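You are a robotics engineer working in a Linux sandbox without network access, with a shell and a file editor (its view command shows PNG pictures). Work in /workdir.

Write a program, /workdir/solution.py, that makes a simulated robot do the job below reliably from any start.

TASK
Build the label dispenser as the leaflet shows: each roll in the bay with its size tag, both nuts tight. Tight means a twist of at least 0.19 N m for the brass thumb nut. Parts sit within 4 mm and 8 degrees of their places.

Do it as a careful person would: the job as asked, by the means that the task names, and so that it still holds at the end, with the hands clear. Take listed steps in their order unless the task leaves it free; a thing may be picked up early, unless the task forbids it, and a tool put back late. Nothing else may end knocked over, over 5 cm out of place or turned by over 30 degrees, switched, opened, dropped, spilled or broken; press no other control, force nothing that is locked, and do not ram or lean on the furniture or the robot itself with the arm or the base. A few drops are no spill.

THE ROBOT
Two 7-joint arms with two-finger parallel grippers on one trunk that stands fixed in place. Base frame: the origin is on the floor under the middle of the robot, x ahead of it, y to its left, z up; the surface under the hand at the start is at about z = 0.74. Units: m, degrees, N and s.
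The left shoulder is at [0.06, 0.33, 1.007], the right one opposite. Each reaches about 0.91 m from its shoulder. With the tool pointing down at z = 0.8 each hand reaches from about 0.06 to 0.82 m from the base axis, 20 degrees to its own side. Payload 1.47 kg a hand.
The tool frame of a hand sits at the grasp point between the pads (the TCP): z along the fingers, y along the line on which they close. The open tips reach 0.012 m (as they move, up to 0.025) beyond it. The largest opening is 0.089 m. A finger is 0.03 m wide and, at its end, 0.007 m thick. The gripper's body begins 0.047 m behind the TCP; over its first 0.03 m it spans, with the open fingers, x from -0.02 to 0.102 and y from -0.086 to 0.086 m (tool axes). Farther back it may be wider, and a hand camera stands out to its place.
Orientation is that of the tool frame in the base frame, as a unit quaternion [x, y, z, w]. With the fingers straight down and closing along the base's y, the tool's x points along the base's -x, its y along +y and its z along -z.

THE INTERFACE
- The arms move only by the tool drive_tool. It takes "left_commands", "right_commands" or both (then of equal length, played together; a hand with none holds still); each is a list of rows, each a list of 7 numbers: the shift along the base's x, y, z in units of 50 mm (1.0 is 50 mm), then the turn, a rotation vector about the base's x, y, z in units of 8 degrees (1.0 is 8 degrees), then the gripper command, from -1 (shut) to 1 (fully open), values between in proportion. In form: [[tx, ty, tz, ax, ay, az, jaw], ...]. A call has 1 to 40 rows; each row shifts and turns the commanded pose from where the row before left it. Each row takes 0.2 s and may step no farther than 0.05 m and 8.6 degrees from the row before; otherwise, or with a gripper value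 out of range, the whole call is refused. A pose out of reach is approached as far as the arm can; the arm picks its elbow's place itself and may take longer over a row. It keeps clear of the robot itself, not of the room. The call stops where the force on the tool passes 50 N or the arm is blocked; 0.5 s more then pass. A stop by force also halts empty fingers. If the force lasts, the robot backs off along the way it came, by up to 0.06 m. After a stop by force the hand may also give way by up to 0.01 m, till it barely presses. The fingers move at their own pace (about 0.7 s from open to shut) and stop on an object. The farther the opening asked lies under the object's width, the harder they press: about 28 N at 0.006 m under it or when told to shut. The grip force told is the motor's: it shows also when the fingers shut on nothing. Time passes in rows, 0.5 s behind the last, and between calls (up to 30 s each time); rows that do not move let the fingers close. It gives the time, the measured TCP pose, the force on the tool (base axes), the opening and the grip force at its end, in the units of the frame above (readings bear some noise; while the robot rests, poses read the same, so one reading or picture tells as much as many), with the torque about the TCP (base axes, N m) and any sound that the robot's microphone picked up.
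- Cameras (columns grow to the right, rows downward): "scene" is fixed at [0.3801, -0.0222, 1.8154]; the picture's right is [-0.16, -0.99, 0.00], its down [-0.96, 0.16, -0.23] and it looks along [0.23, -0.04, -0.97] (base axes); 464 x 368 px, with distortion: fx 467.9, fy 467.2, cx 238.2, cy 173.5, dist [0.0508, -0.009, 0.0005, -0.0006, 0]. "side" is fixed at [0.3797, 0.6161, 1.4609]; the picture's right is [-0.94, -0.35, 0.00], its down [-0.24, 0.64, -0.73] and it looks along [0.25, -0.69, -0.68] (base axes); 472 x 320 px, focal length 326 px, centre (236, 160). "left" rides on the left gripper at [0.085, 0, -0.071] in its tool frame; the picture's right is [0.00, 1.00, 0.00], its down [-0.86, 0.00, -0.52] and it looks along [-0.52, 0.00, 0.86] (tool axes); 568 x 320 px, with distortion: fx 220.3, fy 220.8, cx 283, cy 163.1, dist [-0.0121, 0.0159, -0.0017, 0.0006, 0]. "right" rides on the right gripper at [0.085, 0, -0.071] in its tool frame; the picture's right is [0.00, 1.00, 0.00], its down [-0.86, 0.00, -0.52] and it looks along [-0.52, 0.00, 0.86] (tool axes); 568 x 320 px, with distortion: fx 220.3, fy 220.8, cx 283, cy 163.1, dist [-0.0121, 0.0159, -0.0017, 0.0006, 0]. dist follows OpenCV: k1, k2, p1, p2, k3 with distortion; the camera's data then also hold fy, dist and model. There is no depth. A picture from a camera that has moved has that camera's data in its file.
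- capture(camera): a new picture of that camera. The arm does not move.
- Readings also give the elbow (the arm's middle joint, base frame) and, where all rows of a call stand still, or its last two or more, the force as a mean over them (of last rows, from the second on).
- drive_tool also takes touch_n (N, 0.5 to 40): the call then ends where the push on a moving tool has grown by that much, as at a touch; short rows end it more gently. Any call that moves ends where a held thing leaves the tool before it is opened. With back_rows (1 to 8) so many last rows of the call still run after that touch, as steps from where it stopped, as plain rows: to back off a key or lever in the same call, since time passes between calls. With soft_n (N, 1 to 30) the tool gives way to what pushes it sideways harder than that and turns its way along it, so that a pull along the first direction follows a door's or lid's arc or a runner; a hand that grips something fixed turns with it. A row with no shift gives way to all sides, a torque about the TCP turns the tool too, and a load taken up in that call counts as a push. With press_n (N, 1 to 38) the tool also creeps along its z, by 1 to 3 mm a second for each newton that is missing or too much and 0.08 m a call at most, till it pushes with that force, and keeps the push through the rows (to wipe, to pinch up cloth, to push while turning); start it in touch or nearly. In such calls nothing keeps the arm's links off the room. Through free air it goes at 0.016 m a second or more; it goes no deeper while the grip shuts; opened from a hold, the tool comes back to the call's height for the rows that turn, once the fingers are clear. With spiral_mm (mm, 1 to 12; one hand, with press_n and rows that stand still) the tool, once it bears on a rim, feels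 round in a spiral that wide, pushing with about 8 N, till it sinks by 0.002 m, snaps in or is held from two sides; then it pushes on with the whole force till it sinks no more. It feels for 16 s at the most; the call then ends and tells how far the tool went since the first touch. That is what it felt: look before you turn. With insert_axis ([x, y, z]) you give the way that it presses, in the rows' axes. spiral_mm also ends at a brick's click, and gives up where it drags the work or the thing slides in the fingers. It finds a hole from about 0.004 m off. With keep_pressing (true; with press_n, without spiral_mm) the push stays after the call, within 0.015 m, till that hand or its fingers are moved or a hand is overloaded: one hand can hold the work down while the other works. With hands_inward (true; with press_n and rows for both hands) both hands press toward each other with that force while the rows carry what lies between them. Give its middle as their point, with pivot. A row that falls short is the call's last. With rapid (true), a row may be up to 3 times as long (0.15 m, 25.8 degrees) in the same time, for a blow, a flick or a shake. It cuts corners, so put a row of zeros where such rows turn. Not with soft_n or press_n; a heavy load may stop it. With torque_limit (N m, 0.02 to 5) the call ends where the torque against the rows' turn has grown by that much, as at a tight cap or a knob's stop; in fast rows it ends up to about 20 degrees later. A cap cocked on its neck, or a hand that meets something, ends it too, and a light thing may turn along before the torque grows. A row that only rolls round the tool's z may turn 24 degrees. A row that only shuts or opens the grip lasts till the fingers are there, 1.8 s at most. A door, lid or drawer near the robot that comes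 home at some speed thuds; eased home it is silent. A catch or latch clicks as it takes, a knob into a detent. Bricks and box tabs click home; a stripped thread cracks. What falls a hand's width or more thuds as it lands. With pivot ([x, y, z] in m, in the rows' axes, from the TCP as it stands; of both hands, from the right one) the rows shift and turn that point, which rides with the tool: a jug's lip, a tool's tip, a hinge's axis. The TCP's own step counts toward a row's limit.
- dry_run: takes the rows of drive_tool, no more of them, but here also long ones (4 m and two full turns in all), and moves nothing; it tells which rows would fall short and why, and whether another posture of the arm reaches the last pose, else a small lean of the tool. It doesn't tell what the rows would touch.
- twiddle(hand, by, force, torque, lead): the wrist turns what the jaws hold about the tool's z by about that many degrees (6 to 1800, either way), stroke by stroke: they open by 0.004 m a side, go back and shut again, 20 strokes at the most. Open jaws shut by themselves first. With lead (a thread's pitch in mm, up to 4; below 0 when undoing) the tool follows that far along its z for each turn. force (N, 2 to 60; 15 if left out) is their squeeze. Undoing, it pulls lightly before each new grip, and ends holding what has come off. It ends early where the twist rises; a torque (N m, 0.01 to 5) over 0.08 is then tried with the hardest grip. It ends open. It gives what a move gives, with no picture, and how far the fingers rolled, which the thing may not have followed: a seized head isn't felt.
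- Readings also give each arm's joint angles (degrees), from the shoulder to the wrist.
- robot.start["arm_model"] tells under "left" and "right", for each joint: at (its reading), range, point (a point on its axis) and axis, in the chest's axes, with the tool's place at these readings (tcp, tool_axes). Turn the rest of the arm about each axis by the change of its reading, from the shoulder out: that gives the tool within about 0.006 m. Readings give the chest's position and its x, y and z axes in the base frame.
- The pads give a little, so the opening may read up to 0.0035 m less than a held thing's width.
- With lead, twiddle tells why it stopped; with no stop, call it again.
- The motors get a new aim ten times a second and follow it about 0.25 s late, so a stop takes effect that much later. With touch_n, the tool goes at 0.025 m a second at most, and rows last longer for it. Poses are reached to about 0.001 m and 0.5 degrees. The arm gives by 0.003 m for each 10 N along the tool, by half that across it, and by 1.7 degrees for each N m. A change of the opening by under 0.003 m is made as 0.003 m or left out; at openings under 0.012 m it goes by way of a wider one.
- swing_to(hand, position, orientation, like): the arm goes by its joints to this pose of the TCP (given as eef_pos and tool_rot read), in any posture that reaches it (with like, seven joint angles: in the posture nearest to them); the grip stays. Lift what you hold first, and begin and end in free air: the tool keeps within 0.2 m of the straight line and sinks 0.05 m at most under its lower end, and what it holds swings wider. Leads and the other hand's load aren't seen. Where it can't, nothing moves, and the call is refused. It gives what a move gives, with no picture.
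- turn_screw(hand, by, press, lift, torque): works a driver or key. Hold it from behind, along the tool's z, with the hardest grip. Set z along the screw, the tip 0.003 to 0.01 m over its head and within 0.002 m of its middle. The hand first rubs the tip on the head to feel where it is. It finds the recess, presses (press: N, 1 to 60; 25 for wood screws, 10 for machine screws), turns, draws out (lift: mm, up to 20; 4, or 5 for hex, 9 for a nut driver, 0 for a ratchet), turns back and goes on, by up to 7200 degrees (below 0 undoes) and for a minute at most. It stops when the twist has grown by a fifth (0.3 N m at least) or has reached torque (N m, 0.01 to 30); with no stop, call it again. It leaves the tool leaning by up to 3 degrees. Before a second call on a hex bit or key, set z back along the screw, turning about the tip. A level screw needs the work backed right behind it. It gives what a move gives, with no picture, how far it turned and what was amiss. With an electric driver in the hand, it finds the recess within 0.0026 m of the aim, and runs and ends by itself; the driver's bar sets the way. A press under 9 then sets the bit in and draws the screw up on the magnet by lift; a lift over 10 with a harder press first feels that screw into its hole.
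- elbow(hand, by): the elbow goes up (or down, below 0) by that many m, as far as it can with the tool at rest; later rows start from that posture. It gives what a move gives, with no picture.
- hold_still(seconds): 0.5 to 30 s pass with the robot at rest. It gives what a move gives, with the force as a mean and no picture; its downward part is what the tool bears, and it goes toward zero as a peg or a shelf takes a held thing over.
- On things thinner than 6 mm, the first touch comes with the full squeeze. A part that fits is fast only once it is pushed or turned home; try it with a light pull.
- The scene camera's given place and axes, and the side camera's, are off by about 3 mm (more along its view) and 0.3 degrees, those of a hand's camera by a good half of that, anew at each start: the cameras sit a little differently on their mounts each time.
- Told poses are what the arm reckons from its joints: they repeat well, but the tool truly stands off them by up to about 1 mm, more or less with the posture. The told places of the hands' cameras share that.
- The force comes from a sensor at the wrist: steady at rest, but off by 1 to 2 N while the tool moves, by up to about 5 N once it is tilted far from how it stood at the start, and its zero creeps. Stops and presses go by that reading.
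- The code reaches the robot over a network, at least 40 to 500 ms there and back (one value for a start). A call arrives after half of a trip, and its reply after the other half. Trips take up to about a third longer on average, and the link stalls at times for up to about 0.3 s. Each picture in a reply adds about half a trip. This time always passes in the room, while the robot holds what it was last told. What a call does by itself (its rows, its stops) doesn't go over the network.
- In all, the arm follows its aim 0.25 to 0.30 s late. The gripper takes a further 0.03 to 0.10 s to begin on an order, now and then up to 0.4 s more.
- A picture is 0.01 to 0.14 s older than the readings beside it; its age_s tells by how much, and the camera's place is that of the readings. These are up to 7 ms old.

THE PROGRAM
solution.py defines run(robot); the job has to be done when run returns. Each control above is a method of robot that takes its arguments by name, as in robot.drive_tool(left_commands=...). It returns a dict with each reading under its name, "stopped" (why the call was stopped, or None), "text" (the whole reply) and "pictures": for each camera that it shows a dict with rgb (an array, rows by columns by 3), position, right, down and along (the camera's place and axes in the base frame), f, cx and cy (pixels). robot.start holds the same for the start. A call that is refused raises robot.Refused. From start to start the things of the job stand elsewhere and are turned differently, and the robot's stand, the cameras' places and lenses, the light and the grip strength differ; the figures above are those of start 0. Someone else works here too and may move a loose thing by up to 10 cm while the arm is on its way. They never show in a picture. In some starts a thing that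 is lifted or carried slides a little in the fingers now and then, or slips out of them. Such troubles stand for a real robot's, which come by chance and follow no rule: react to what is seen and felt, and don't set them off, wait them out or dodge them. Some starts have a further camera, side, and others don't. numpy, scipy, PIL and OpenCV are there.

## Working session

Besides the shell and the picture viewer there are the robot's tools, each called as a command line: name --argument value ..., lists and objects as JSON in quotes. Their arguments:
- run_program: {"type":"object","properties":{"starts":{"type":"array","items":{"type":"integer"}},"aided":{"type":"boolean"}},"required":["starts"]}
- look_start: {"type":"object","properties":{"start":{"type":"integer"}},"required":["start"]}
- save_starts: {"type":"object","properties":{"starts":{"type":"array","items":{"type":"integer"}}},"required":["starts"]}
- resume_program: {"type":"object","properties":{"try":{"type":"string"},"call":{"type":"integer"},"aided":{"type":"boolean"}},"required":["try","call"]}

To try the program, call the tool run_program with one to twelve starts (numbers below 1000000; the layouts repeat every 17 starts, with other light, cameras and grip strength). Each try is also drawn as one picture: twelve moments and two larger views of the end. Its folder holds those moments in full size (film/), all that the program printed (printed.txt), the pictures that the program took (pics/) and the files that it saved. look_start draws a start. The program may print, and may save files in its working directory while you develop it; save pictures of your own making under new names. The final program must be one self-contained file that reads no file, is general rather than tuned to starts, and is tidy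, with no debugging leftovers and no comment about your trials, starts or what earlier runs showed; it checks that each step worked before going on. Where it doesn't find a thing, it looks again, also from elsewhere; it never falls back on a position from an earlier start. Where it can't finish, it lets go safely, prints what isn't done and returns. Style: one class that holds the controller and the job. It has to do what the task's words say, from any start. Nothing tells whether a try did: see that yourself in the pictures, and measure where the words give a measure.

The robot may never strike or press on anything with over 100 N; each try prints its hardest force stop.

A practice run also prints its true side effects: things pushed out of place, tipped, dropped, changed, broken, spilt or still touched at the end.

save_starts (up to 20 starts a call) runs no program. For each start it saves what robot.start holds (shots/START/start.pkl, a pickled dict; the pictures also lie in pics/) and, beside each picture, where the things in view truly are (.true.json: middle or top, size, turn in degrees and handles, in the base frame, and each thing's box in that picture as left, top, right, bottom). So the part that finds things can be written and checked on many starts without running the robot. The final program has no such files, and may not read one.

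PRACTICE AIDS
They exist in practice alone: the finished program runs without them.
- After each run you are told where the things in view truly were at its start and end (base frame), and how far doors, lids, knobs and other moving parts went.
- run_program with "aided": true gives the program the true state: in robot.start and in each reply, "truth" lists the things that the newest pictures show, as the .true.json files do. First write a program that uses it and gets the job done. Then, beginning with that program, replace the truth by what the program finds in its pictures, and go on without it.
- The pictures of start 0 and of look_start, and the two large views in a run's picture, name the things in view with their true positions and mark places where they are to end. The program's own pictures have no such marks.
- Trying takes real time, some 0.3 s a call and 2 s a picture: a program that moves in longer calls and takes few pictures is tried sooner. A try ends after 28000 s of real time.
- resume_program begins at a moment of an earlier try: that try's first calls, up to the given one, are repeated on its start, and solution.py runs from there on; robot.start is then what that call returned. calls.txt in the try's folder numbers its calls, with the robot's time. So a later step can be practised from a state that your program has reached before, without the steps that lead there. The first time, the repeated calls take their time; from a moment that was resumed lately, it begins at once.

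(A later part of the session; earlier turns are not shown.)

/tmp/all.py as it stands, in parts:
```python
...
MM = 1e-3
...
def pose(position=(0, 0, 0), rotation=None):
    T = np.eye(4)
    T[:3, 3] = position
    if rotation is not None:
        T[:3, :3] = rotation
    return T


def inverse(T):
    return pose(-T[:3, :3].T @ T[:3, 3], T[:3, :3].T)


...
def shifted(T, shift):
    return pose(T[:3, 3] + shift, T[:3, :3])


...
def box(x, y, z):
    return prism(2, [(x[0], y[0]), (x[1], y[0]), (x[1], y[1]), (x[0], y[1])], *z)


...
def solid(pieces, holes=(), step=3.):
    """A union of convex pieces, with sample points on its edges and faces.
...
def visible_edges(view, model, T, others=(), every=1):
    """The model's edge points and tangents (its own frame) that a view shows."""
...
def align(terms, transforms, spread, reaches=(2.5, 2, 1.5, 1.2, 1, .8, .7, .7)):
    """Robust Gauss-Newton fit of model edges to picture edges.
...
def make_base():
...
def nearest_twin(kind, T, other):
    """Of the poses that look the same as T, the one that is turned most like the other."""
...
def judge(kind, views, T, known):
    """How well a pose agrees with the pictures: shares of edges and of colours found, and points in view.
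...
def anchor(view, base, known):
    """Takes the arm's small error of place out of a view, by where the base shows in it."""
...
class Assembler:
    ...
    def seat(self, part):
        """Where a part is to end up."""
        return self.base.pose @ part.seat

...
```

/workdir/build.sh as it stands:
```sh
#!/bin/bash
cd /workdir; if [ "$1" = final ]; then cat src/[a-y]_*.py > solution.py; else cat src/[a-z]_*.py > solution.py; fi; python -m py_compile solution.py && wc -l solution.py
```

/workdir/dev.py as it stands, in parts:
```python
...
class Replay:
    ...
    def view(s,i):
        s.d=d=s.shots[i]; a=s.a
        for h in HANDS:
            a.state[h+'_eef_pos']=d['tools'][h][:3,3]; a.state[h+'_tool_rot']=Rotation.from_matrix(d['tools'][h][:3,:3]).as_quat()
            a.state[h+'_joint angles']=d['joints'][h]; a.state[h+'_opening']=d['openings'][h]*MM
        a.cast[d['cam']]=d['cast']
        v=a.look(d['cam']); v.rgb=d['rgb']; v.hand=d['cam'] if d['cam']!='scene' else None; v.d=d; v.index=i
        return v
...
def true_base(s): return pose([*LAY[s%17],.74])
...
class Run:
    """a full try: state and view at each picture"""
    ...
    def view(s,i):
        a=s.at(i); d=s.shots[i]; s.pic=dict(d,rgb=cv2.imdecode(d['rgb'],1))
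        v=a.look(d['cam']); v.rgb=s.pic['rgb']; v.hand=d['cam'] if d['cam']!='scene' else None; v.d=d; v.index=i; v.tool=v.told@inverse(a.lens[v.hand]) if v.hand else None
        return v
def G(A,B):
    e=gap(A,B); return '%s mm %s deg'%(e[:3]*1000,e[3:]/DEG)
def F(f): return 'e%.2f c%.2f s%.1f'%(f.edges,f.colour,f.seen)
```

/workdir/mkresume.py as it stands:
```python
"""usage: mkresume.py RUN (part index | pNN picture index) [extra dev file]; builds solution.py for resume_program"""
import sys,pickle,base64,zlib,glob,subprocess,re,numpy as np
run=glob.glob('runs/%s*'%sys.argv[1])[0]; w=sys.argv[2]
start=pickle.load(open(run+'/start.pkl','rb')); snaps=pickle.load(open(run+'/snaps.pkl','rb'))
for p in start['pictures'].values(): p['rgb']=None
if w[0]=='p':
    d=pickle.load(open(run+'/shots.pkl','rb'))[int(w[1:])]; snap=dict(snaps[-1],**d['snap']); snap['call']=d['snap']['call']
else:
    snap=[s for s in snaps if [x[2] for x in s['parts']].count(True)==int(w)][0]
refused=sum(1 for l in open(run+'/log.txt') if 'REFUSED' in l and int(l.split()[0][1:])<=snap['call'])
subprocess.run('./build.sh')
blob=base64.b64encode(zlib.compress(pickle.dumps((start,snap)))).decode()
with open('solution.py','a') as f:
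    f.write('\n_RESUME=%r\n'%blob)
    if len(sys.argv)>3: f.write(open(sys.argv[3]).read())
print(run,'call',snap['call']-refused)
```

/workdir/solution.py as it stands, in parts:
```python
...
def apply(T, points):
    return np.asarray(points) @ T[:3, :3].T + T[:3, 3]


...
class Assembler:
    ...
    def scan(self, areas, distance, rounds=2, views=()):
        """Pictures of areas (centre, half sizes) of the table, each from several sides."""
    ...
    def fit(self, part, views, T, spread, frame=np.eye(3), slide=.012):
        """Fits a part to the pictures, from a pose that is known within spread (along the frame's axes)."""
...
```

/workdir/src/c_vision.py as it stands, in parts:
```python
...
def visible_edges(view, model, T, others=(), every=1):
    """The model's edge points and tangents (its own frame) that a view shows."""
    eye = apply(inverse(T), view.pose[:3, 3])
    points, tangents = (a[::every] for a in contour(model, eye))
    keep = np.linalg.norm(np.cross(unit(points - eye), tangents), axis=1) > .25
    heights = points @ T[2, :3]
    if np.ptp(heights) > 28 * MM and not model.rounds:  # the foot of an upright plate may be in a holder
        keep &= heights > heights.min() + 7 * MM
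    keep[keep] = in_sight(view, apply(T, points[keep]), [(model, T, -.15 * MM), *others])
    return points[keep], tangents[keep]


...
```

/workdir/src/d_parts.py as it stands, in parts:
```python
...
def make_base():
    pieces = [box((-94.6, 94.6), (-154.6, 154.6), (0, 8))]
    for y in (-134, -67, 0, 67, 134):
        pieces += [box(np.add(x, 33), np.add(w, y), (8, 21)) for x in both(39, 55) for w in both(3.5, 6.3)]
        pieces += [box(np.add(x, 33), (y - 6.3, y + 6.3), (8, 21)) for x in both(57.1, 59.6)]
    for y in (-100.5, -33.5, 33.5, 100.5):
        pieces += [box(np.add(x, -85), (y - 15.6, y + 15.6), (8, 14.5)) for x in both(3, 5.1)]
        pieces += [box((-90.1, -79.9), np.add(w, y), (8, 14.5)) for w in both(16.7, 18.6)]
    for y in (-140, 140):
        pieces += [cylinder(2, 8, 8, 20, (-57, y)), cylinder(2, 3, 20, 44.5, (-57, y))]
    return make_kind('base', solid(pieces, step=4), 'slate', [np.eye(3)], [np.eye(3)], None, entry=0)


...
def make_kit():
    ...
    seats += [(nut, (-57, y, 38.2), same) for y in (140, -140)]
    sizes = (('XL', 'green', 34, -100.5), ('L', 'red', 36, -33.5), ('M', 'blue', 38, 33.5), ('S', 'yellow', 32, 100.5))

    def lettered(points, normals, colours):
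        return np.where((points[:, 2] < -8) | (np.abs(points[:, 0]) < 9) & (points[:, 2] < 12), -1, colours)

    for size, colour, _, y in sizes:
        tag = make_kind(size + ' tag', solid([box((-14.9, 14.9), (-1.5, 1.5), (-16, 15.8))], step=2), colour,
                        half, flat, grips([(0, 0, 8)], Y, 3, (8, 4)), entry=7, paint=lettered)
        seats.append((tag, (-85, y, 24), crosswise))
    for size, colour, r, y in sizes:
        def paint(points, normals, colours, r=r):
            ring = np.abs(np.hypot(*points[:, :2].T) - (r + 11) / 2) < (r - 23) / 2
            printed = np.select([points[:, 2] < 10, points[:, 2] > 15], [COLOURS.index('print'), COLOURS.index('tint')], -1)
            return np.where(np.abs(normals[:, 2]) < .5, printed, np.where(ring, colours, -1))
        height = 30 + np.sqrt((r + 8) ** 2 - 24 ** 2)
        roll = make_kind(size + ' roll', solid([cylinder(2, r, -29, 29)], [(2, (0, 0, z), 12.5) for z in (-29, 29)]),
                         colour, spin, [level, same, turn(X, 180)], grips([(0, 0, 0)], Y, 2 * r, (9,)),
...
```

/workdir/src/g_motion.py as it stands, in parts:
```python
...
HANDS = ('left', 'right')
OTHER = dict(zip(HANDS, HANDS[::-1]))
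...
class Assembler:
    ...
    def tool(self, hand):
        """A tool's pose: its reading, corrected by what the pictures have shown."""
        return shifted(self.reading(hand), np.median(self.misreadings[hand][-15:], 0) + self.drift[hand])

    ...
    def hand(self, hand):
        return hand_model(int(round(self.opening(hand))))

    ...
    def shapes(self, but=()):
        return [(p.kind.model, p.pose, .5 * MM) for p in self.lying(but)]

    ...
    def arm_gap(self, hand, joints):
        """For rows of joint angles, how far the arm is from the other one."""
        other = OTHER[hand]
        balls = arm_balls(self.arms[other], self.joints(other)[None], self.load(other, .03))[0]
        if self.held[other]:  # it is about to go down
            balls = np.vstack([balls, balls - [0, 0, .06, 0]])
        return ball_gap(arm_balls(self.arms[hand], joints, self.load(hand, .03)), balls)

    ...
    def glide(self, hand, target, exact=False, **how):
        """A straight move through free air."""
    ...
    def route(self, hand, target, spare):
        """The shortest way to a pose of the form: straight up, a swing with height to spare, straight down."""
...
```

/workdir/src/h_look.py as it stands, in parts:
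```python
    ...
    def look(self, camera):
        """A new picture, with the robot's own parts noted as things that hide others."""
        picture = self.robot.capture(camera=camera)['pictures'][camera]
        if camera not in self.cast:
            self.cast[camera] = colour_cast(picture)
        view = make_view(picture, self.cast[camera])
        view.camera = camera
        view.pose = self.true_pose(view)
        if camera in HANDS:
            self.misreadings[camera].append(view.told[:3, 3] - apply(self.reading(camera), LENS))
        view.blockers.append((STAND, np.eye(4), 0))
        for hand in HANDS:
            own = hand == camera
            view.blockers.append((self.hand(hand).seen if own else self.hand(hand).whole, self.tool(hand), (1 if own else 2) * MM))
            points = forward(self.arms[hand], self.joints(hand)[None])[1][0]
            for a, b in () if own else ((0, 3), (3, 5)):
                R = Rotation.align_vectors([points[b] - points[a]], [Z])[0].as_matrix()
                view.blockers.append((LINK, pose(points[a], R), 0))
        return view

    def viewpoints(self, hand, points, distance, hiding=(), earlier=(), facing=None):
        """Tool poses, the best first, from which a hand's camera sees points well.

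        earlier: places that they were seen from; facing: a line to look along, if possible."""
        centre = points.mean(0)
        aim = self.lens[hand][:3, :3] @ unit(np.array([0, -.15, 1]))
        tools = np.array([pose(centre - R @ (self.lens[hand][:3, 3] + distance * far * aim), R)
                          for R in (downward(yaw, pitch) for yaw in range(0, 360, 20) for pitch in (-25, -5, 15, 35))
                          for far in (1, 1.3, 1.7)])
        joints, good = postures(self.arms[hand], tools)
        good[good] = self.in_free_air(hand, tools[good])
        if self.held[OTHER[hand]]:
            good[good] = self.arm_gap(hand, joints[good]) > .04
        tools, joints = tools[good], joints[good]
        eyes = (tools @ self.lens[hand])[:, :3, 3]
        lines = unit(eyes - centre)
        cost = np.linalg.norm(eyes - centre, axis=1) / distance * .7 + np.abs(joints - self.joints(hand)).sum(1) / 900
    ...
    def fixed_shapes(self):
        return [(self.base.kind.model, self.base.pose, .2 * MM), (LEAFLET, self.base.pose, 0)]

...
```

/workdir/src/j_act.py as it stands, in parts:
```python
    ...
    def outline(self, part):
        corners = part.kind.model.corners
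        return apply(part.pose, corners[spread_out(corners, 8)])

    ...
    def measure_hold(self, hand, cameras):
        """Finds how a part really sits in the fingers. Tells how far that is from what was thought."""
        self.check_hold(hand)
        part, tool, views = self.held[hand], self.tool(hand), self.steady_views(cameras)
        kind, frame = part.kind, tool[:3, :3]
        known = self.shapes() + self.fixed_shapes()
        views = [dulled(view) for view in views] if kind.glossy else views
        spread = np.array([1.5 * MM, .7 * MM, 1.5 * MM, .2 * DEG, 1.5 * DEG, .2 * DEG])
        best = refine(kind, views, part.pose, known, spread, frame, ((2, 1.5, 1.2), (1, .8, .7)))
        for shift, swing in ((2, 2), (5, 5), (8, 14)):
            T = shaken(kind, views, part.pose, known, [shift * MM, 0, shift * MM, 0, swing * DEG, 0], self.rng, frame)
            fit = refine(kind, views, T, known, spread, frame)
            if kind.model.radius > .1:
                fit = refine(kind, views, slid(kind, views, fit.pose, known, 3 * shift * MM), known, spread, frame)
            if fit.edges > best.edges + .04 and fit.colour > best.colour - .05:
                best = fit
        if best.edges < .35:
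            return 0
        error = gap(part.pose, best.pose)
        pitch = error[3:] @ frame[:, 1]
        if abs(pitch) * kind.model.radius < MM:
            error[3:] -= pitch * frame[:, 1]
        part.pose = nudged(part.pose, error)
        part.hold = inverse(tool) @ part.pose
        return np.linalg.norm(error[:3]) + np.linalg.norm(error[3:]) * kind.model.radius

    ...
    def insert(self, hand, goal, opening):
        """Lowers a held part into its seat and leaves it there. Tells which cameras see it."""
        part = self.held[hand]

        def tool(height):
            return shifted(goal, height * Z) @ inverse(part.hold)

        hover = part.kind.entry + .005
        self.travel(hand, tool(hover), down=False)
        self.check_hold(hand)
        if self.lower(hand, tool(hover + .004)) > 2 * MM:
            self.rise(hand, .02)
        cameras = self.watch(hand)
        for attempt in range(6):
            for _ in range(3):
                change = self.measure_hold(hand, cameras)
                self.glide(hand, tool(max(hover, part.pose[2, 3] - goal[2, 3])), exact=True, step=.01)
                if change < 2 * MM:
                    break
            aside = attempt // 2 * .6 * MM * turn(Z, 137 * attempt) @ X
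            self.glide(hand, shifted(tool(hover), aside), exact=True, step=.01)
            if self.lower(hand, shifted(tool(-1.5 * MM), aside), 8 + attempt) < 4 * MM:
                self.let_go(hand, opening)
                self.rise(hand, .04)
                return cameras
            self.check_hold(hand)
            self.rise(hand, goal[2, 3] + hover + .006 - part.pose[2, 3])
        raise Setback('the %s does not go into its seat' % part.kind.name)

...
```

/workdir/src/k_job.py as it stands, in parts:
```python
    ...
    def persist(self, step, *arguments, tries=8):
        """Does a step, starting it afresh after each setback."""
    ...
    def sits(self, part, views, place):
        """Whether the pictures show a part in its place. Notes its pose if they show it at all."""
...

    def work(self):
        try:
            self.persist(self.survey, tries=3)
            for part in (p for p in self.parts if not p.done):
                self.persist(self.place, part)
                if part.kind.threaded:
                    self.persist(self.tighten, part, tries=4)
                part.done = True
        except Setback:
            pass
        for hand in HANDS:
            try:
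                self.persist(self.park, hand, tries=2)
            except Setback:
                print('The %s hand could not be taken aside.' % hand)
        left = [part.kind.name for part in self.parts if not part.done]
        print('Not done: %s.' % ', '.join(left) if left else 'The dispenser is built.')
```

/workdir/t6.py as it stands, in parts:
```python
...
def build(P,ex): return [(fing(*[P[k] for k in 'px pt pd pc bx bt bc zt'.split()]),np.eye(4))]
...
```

View /workdir/v/a.png

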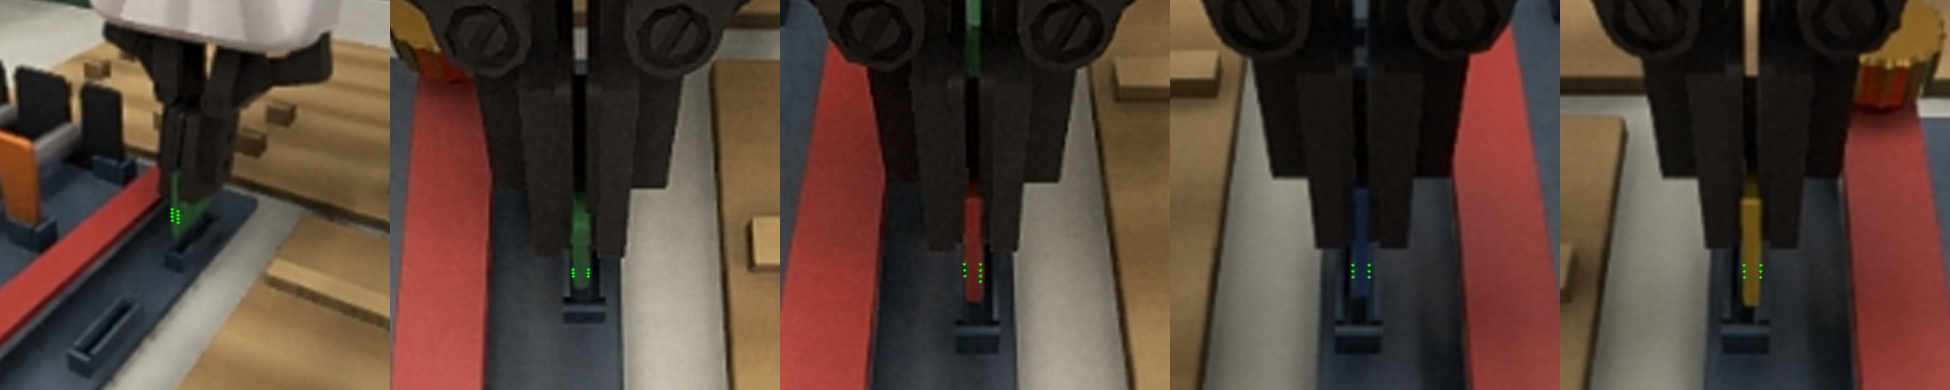

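```bash
cd /workdir && export OMP_NUM_THREADS=1 OPENBLAS_NUM_THREADS=1 && cat > t45.py <<'E'
from dev import *
B=make_base().model; P=B.pieces
groups=dict(plate=P[:1],sockets=P[1:31],slots=P[31:47],studs=P[47:])
M={k:solid(v,step=2) for k,v in groups.items()}
for run in ('015_start0','015_start15','015_start22','014_start5'):
    R=Run(run); idx=[i for i,d in enumerate(R.shots) if i>0 and d['cam']!='scene' and np.linalg.norm(np.array(d['position'])-R.final['base'][:3,3])<.3][:26]
    V=[];K=[]
    for i in idx:
        v=R.view(i); a=R.a; parts=[(p.kind.model,p.pose,1.5*MM) for p in a.parts if p.pose is not None]; anchor(v,a.base,parts); V.append(v); K.append(parts)
    T=a.base.pose; out=[]
    for k,m in M.items():
        terms=[(v,*visible_edges(v,m,T,kn+[(B,T,-.15*MM)])) for v,kn in zip(V,K)]
        terms=[(v,p[s],t[s]) for v,p,t in terms for s in [p[:,2]>(8.5*MM if k!='plate' else -1)] if s.sum()>8]
        x=align(terms,lambda x:[inverse(v.pose)@T@pose(x) for v,_,_ in terms],[2*MM]*3,(1.5,1.2,1,.8,.7))[0]
        out.append('%s %s'%(k,x*1000))
    print(run,len(V),G(true_base(R.n),T),'\n   ',*out)
E
python t45.py
```

```text
015_start0 26 [0.49 0.92 0.52] mm [ 0.    0.   -0.02] deg 
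    plate [ 0.07  0.06 -0.21] sockets [-0.01 -0.   -0.01] slots [-0.09 -0.15  0.25] studs [ 0.13 -0.09  0.17]
015_start15 26 [ 0.66  0.23 -0.07] mm [-0.    0.    0.01] deg 
    plate [ 0.24  0.05 -0.44] sockets [-0.03 -0.07 -0.04] slots [-0.28 -0.08  0.69] studs [-0.05  0.   -0.01]
015_start22 26 [ 0.06 -1.11  0.13] mm [ 0.   -0.   -0.09] deg 
    plate [ 0.22  0.04 -0.37] sockets [-0.03 -0.    0.01] slots [-0.27 -0.1   0.66] studs [-0.05 -0.08  0.05]
014_start5 26 [-0.38 -0.21  0.25] mm [-0.   0.  -0.1] deg 
    plate [ 0.23  0.02 -0.35] sockets [ 0.07 -0.1  -0.04] slots [-0.25 -0.03  0.69] studs [0.   0.11 0.1 ]
```

```bash
cd /workdir && export OMP_NUM_THREADS=1 OPENBLAS_NUM_THREADS=1 && cat > ed.py <<'E'
def sub(f,a,b):
    f='/workdir/src/'+f if '/' not in f else f
    s=open(f).read(); assert s.count(a)==1,(f,a,s.count(a)); open(f,'w').write(s.replace(a,b))
def between(f,a,b,new):
    f='/workdir/src/'+f
    s=open(f).read(); i=s.index(a); j=s.index(b,i) if b else len(s); open(f,'w').write(s[:i]+new+s[j:])
E
python - <<'E'
from ed import *
sub('d_parts.py',"box(np.add(x, -85), (y - 15.6, y + 15.6), (8, 14.5))","box(np.add(x, -85.3), (y - 15.6, y + 15.6), (8, 15))")
sub('d_parts.py',"box((-90.1, -79.9), np.add(w, y), (8, 14.5))","box((-90.4, -80.2), np.add(w, y), (8, 15))")
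sub('d_parts.py',"(tag, (-85, y, 24), crosswise)","(tag, (-85.5, y, 24), crosswise)")
sub('d_parts.py',"entry=7, paint=lettered","entry=8, paint=lettered")
sub('c_vision.py',"""    heights = points @ T[2, :3]
    if np.ptp(heights) > 28 * MM and not model.rounds:  # the foot of an upright plate may be in a holder
        keep &= heights > heights.min() + 7 * MM""","""    heights = points @ T[2, :3] + T[2, 3]
    if np.ptp(heights) > 28 * MM and not model.rounds:  # the foot of an upright plate may be in a holder
        keep &= heights > view.table + 15 * MM""")
sub('h_look.py',"        view.camera = camera\n","        view.camera, view.table = camera, self.table\n")
sub('h_look.py',"""        tools = np.array([pose(centre - R @ (self.lens[hand][:3, 3] + distance * far * aim), R)
                          for R in (downward(yaw, pitch) for yaw in range(0, 360, 20) for pitch in (-25, -5, 15, 35))
                          for far in (1, 1.3, 1.7)])""","""        pitches, fars = ((-25, -5, 15, 35), (1, 1.3, 1.7)) if facing is None else ((15, 30, 45), (1, 1.25, 1.5, 1.8, 2.2))
        tools = np.array([pose(centre - R @ (self.lens[hand][:3, 3] + distance * far * aim), R) for far in fars
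                          for R in (downward(yaw, pitch) for yaw in range(0, 360, 20) for pitch in pitches)])""")
sub('g_motion.py',"balls - [0, 0, .06, 0]","balls - [0, 0, self.held[other].kind.entry + .015, 0]")
between('j_act.py',"        for attempt in range(6):\n            for _ in range(3):","            self.glide(hand, shifted(tool(hover), aside)","""        for attempt, (along, across) in enumerate(((0, 0), (0, 0), (.4, .8), (-.4, -.8), (-1.2, .3), (1.2, -.3), (0, 0))):
            for _ in range(3):
                change = self.measure_hold(hand, cameras)
                self.glide(hand, tool(max(hover, part.pose[2, 3] - goal[2, 3])), exact=True, step=.01)
                if change < 2 * MM:
                    break
            closing = tool(0)[:3, 1]
            aside = (along * np.cross(closing, Z) + across * closing) * MM
""")
E
cat > t44.py <<'E'
from dev import *
R=Run('018_start0')
for ii in ((21,22),(23,24),(30,),(35,),(40,),(41,),(42,),(43,)):
    V=[R.view(i) for i in ii]; a=R.a; h=[k for k in HANDS if a.held[k]][0]; o=OTHER[h]; p=a.held[h]
    parts=[(q.kind.model,q.pose,1.5*MM) for q in a.parts if q.pose is not None]
    for v in V: anchor(v,a.base,parts)
    a.steady_views=lambda c: V
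    T=p.pose; r=a.measure_hold(h,None); print(ii,p.kind.name,'%.1f'%(r*1000),G(T,p.pose),F(judge(p.kind,V,p.pose,a.shapes()+a.fixed_shapes())),'vs seat',G(nearest_twin(p.kind,a.seat(p),p.pose),p.pose))
    hiding = a.shapes() + [(a.hand(h).whole, a.tool(h), 0)]
    W=a.viewpoints(o,a.outline(p),.17+.4*p.kind.model.radius,hiding=hiding,facing=a.tool(h)[:3,1])
    if len(ii)==1 and ii[0]<41:
      for T in W[:3]:
        w=a.route(o,T,0); print('    ',len(W),(T@a.lens[o])[:3,3]-p.pose[:3,3],w and w.crowded)
E
python t44.py
```

```text
(21, 22) XL tag 1.3 [-0.47  0.91  0.72] mm [0.   0.01 0.02] deg e0.94 c0.84 s0.5 vs seat [ 0.24  0.6  15.71] mm [-0.13  0.11 -0.11] deg
(23, 24) XL tag 0.9 [-0.15  0.54  0.73] mm [-0.  0.  0.] deg e0.90 c0.63 s0.4 vs seat [-0.31  0.61 18.75] mm [ 0.35 -0.38 -0.19] deg
(30,) L tag 0.9 [-0.46  0.72 -0.17] mm [ 0.    0.02 -0.  ] deg e0.93 c0.73 s0.2 vs seat [ 0.4   0.28 16.21] mm [ 0.08  0.42 -0.15] deg
     18 [-0.34  0.12  0.15] False
     18 [-0.28  0.1   0.12] False
     18 [-0.23  0.19  0.12] False
(35,) M tag 5.0 [0.09 0.26 2.55] mm [-6.3   0.02 -0.02] deg e0.60 c0.57 s0.2 vs seat [ 0.08  0.34 18.06] mm [-6.3  -0.15 -0.15] deg
     24 [-0.36  0.    0.15] False
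     24 [-0.28 -0.1   0.12] False
     24 [-0.29 -0.11  0.24] False
(40,) S tag 0.7 [ 0.17 -0.65 -0.07] mm [ 0.   -0.02 -0.01] deg e0.95 c0.54 s0.2 vs seat [ 0.72 -0.74 15.34] mm [ 0.16 -0.02  0.33] deg
     23 [-0.28 -0.1   0.12] False
     23 [-0.36  0.    0.15] False
     23 [-0.34 -0.12  0.15] False
(41,) S tag 0.8 [ 0.07 -0.69 -0.36] mm [ 0.   -0.01 -0.01] deg e0.93 c0.55 s0.2 vs seat [-0.04 -0.89 17.8 ] mm [-0.08 -0.09  0.33] deg
(42,) S tag 0.6 [ 0.19 -0.52 -0.15] mm [ 0.    0.01 -0.  ] deg e0.93 c0.60 s0.2 vs seat [ 0.05 -0.58 18.41] mm [-0.    0.01 -0.07] deg
(43,) S tag 0.6 [ 0.25 -0.43  0.21] mm [ 0.   -0.02 -0.  ] deg e0.90 c0.57 s0.2 vs seat [ 0.74 -1.14 17.47] mm [-0.08 -0.43  0.42] deg
```

```bash
cd /workdir && python - <<'E'
from ed import *
sub('j_act.py',"if fit.edges > best.edges + .04 and","if fit.edges > best.edges + .04 / np.clip(fit.seen, .1, 1) and")
sub('j_act.py',"((0, 0), (0, 0), (.4, .8), (-.4, -.8), (-1.2, .3), (1.2, -.3), (0, 0))","((0, 0), (0, 0), (.6, .4), (-.6, -.4), (-.6, 1), (.6, -1), (0, 0))")
between('k_job.py',"    def work(self):","        except Setback:\n            pass",'''    def build(self):
        """Puts in what is still missing, in the leaflet's order."""
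        for part in self.parts:
            if not part.done:
                self.persist(self.place, part)
                if part.kind.threaded:
                    self.persist(self.tighten, part, tries=4)
                part.done = True

    def inspect(self):
        """Looks once more at the tags and rolls, which nothing holds down."""
        views = self.scan([(apply(self.base.pose, [-.02, y, .04]), (.08, .07)) for y in (-.07, .07)], .22, 3)
        for part in self.parts:
            if part.kind.name.endswith(('tag', 'roll')):
                part.done = self.sits(part, views, self.seat(part))

    def work(self):
        try:
            self.persist(self.survey, tries=3)
            self.build()
            self.inspect()
            self.build()
''')
E
./build.sh
```

```text
1948 solution.py
```

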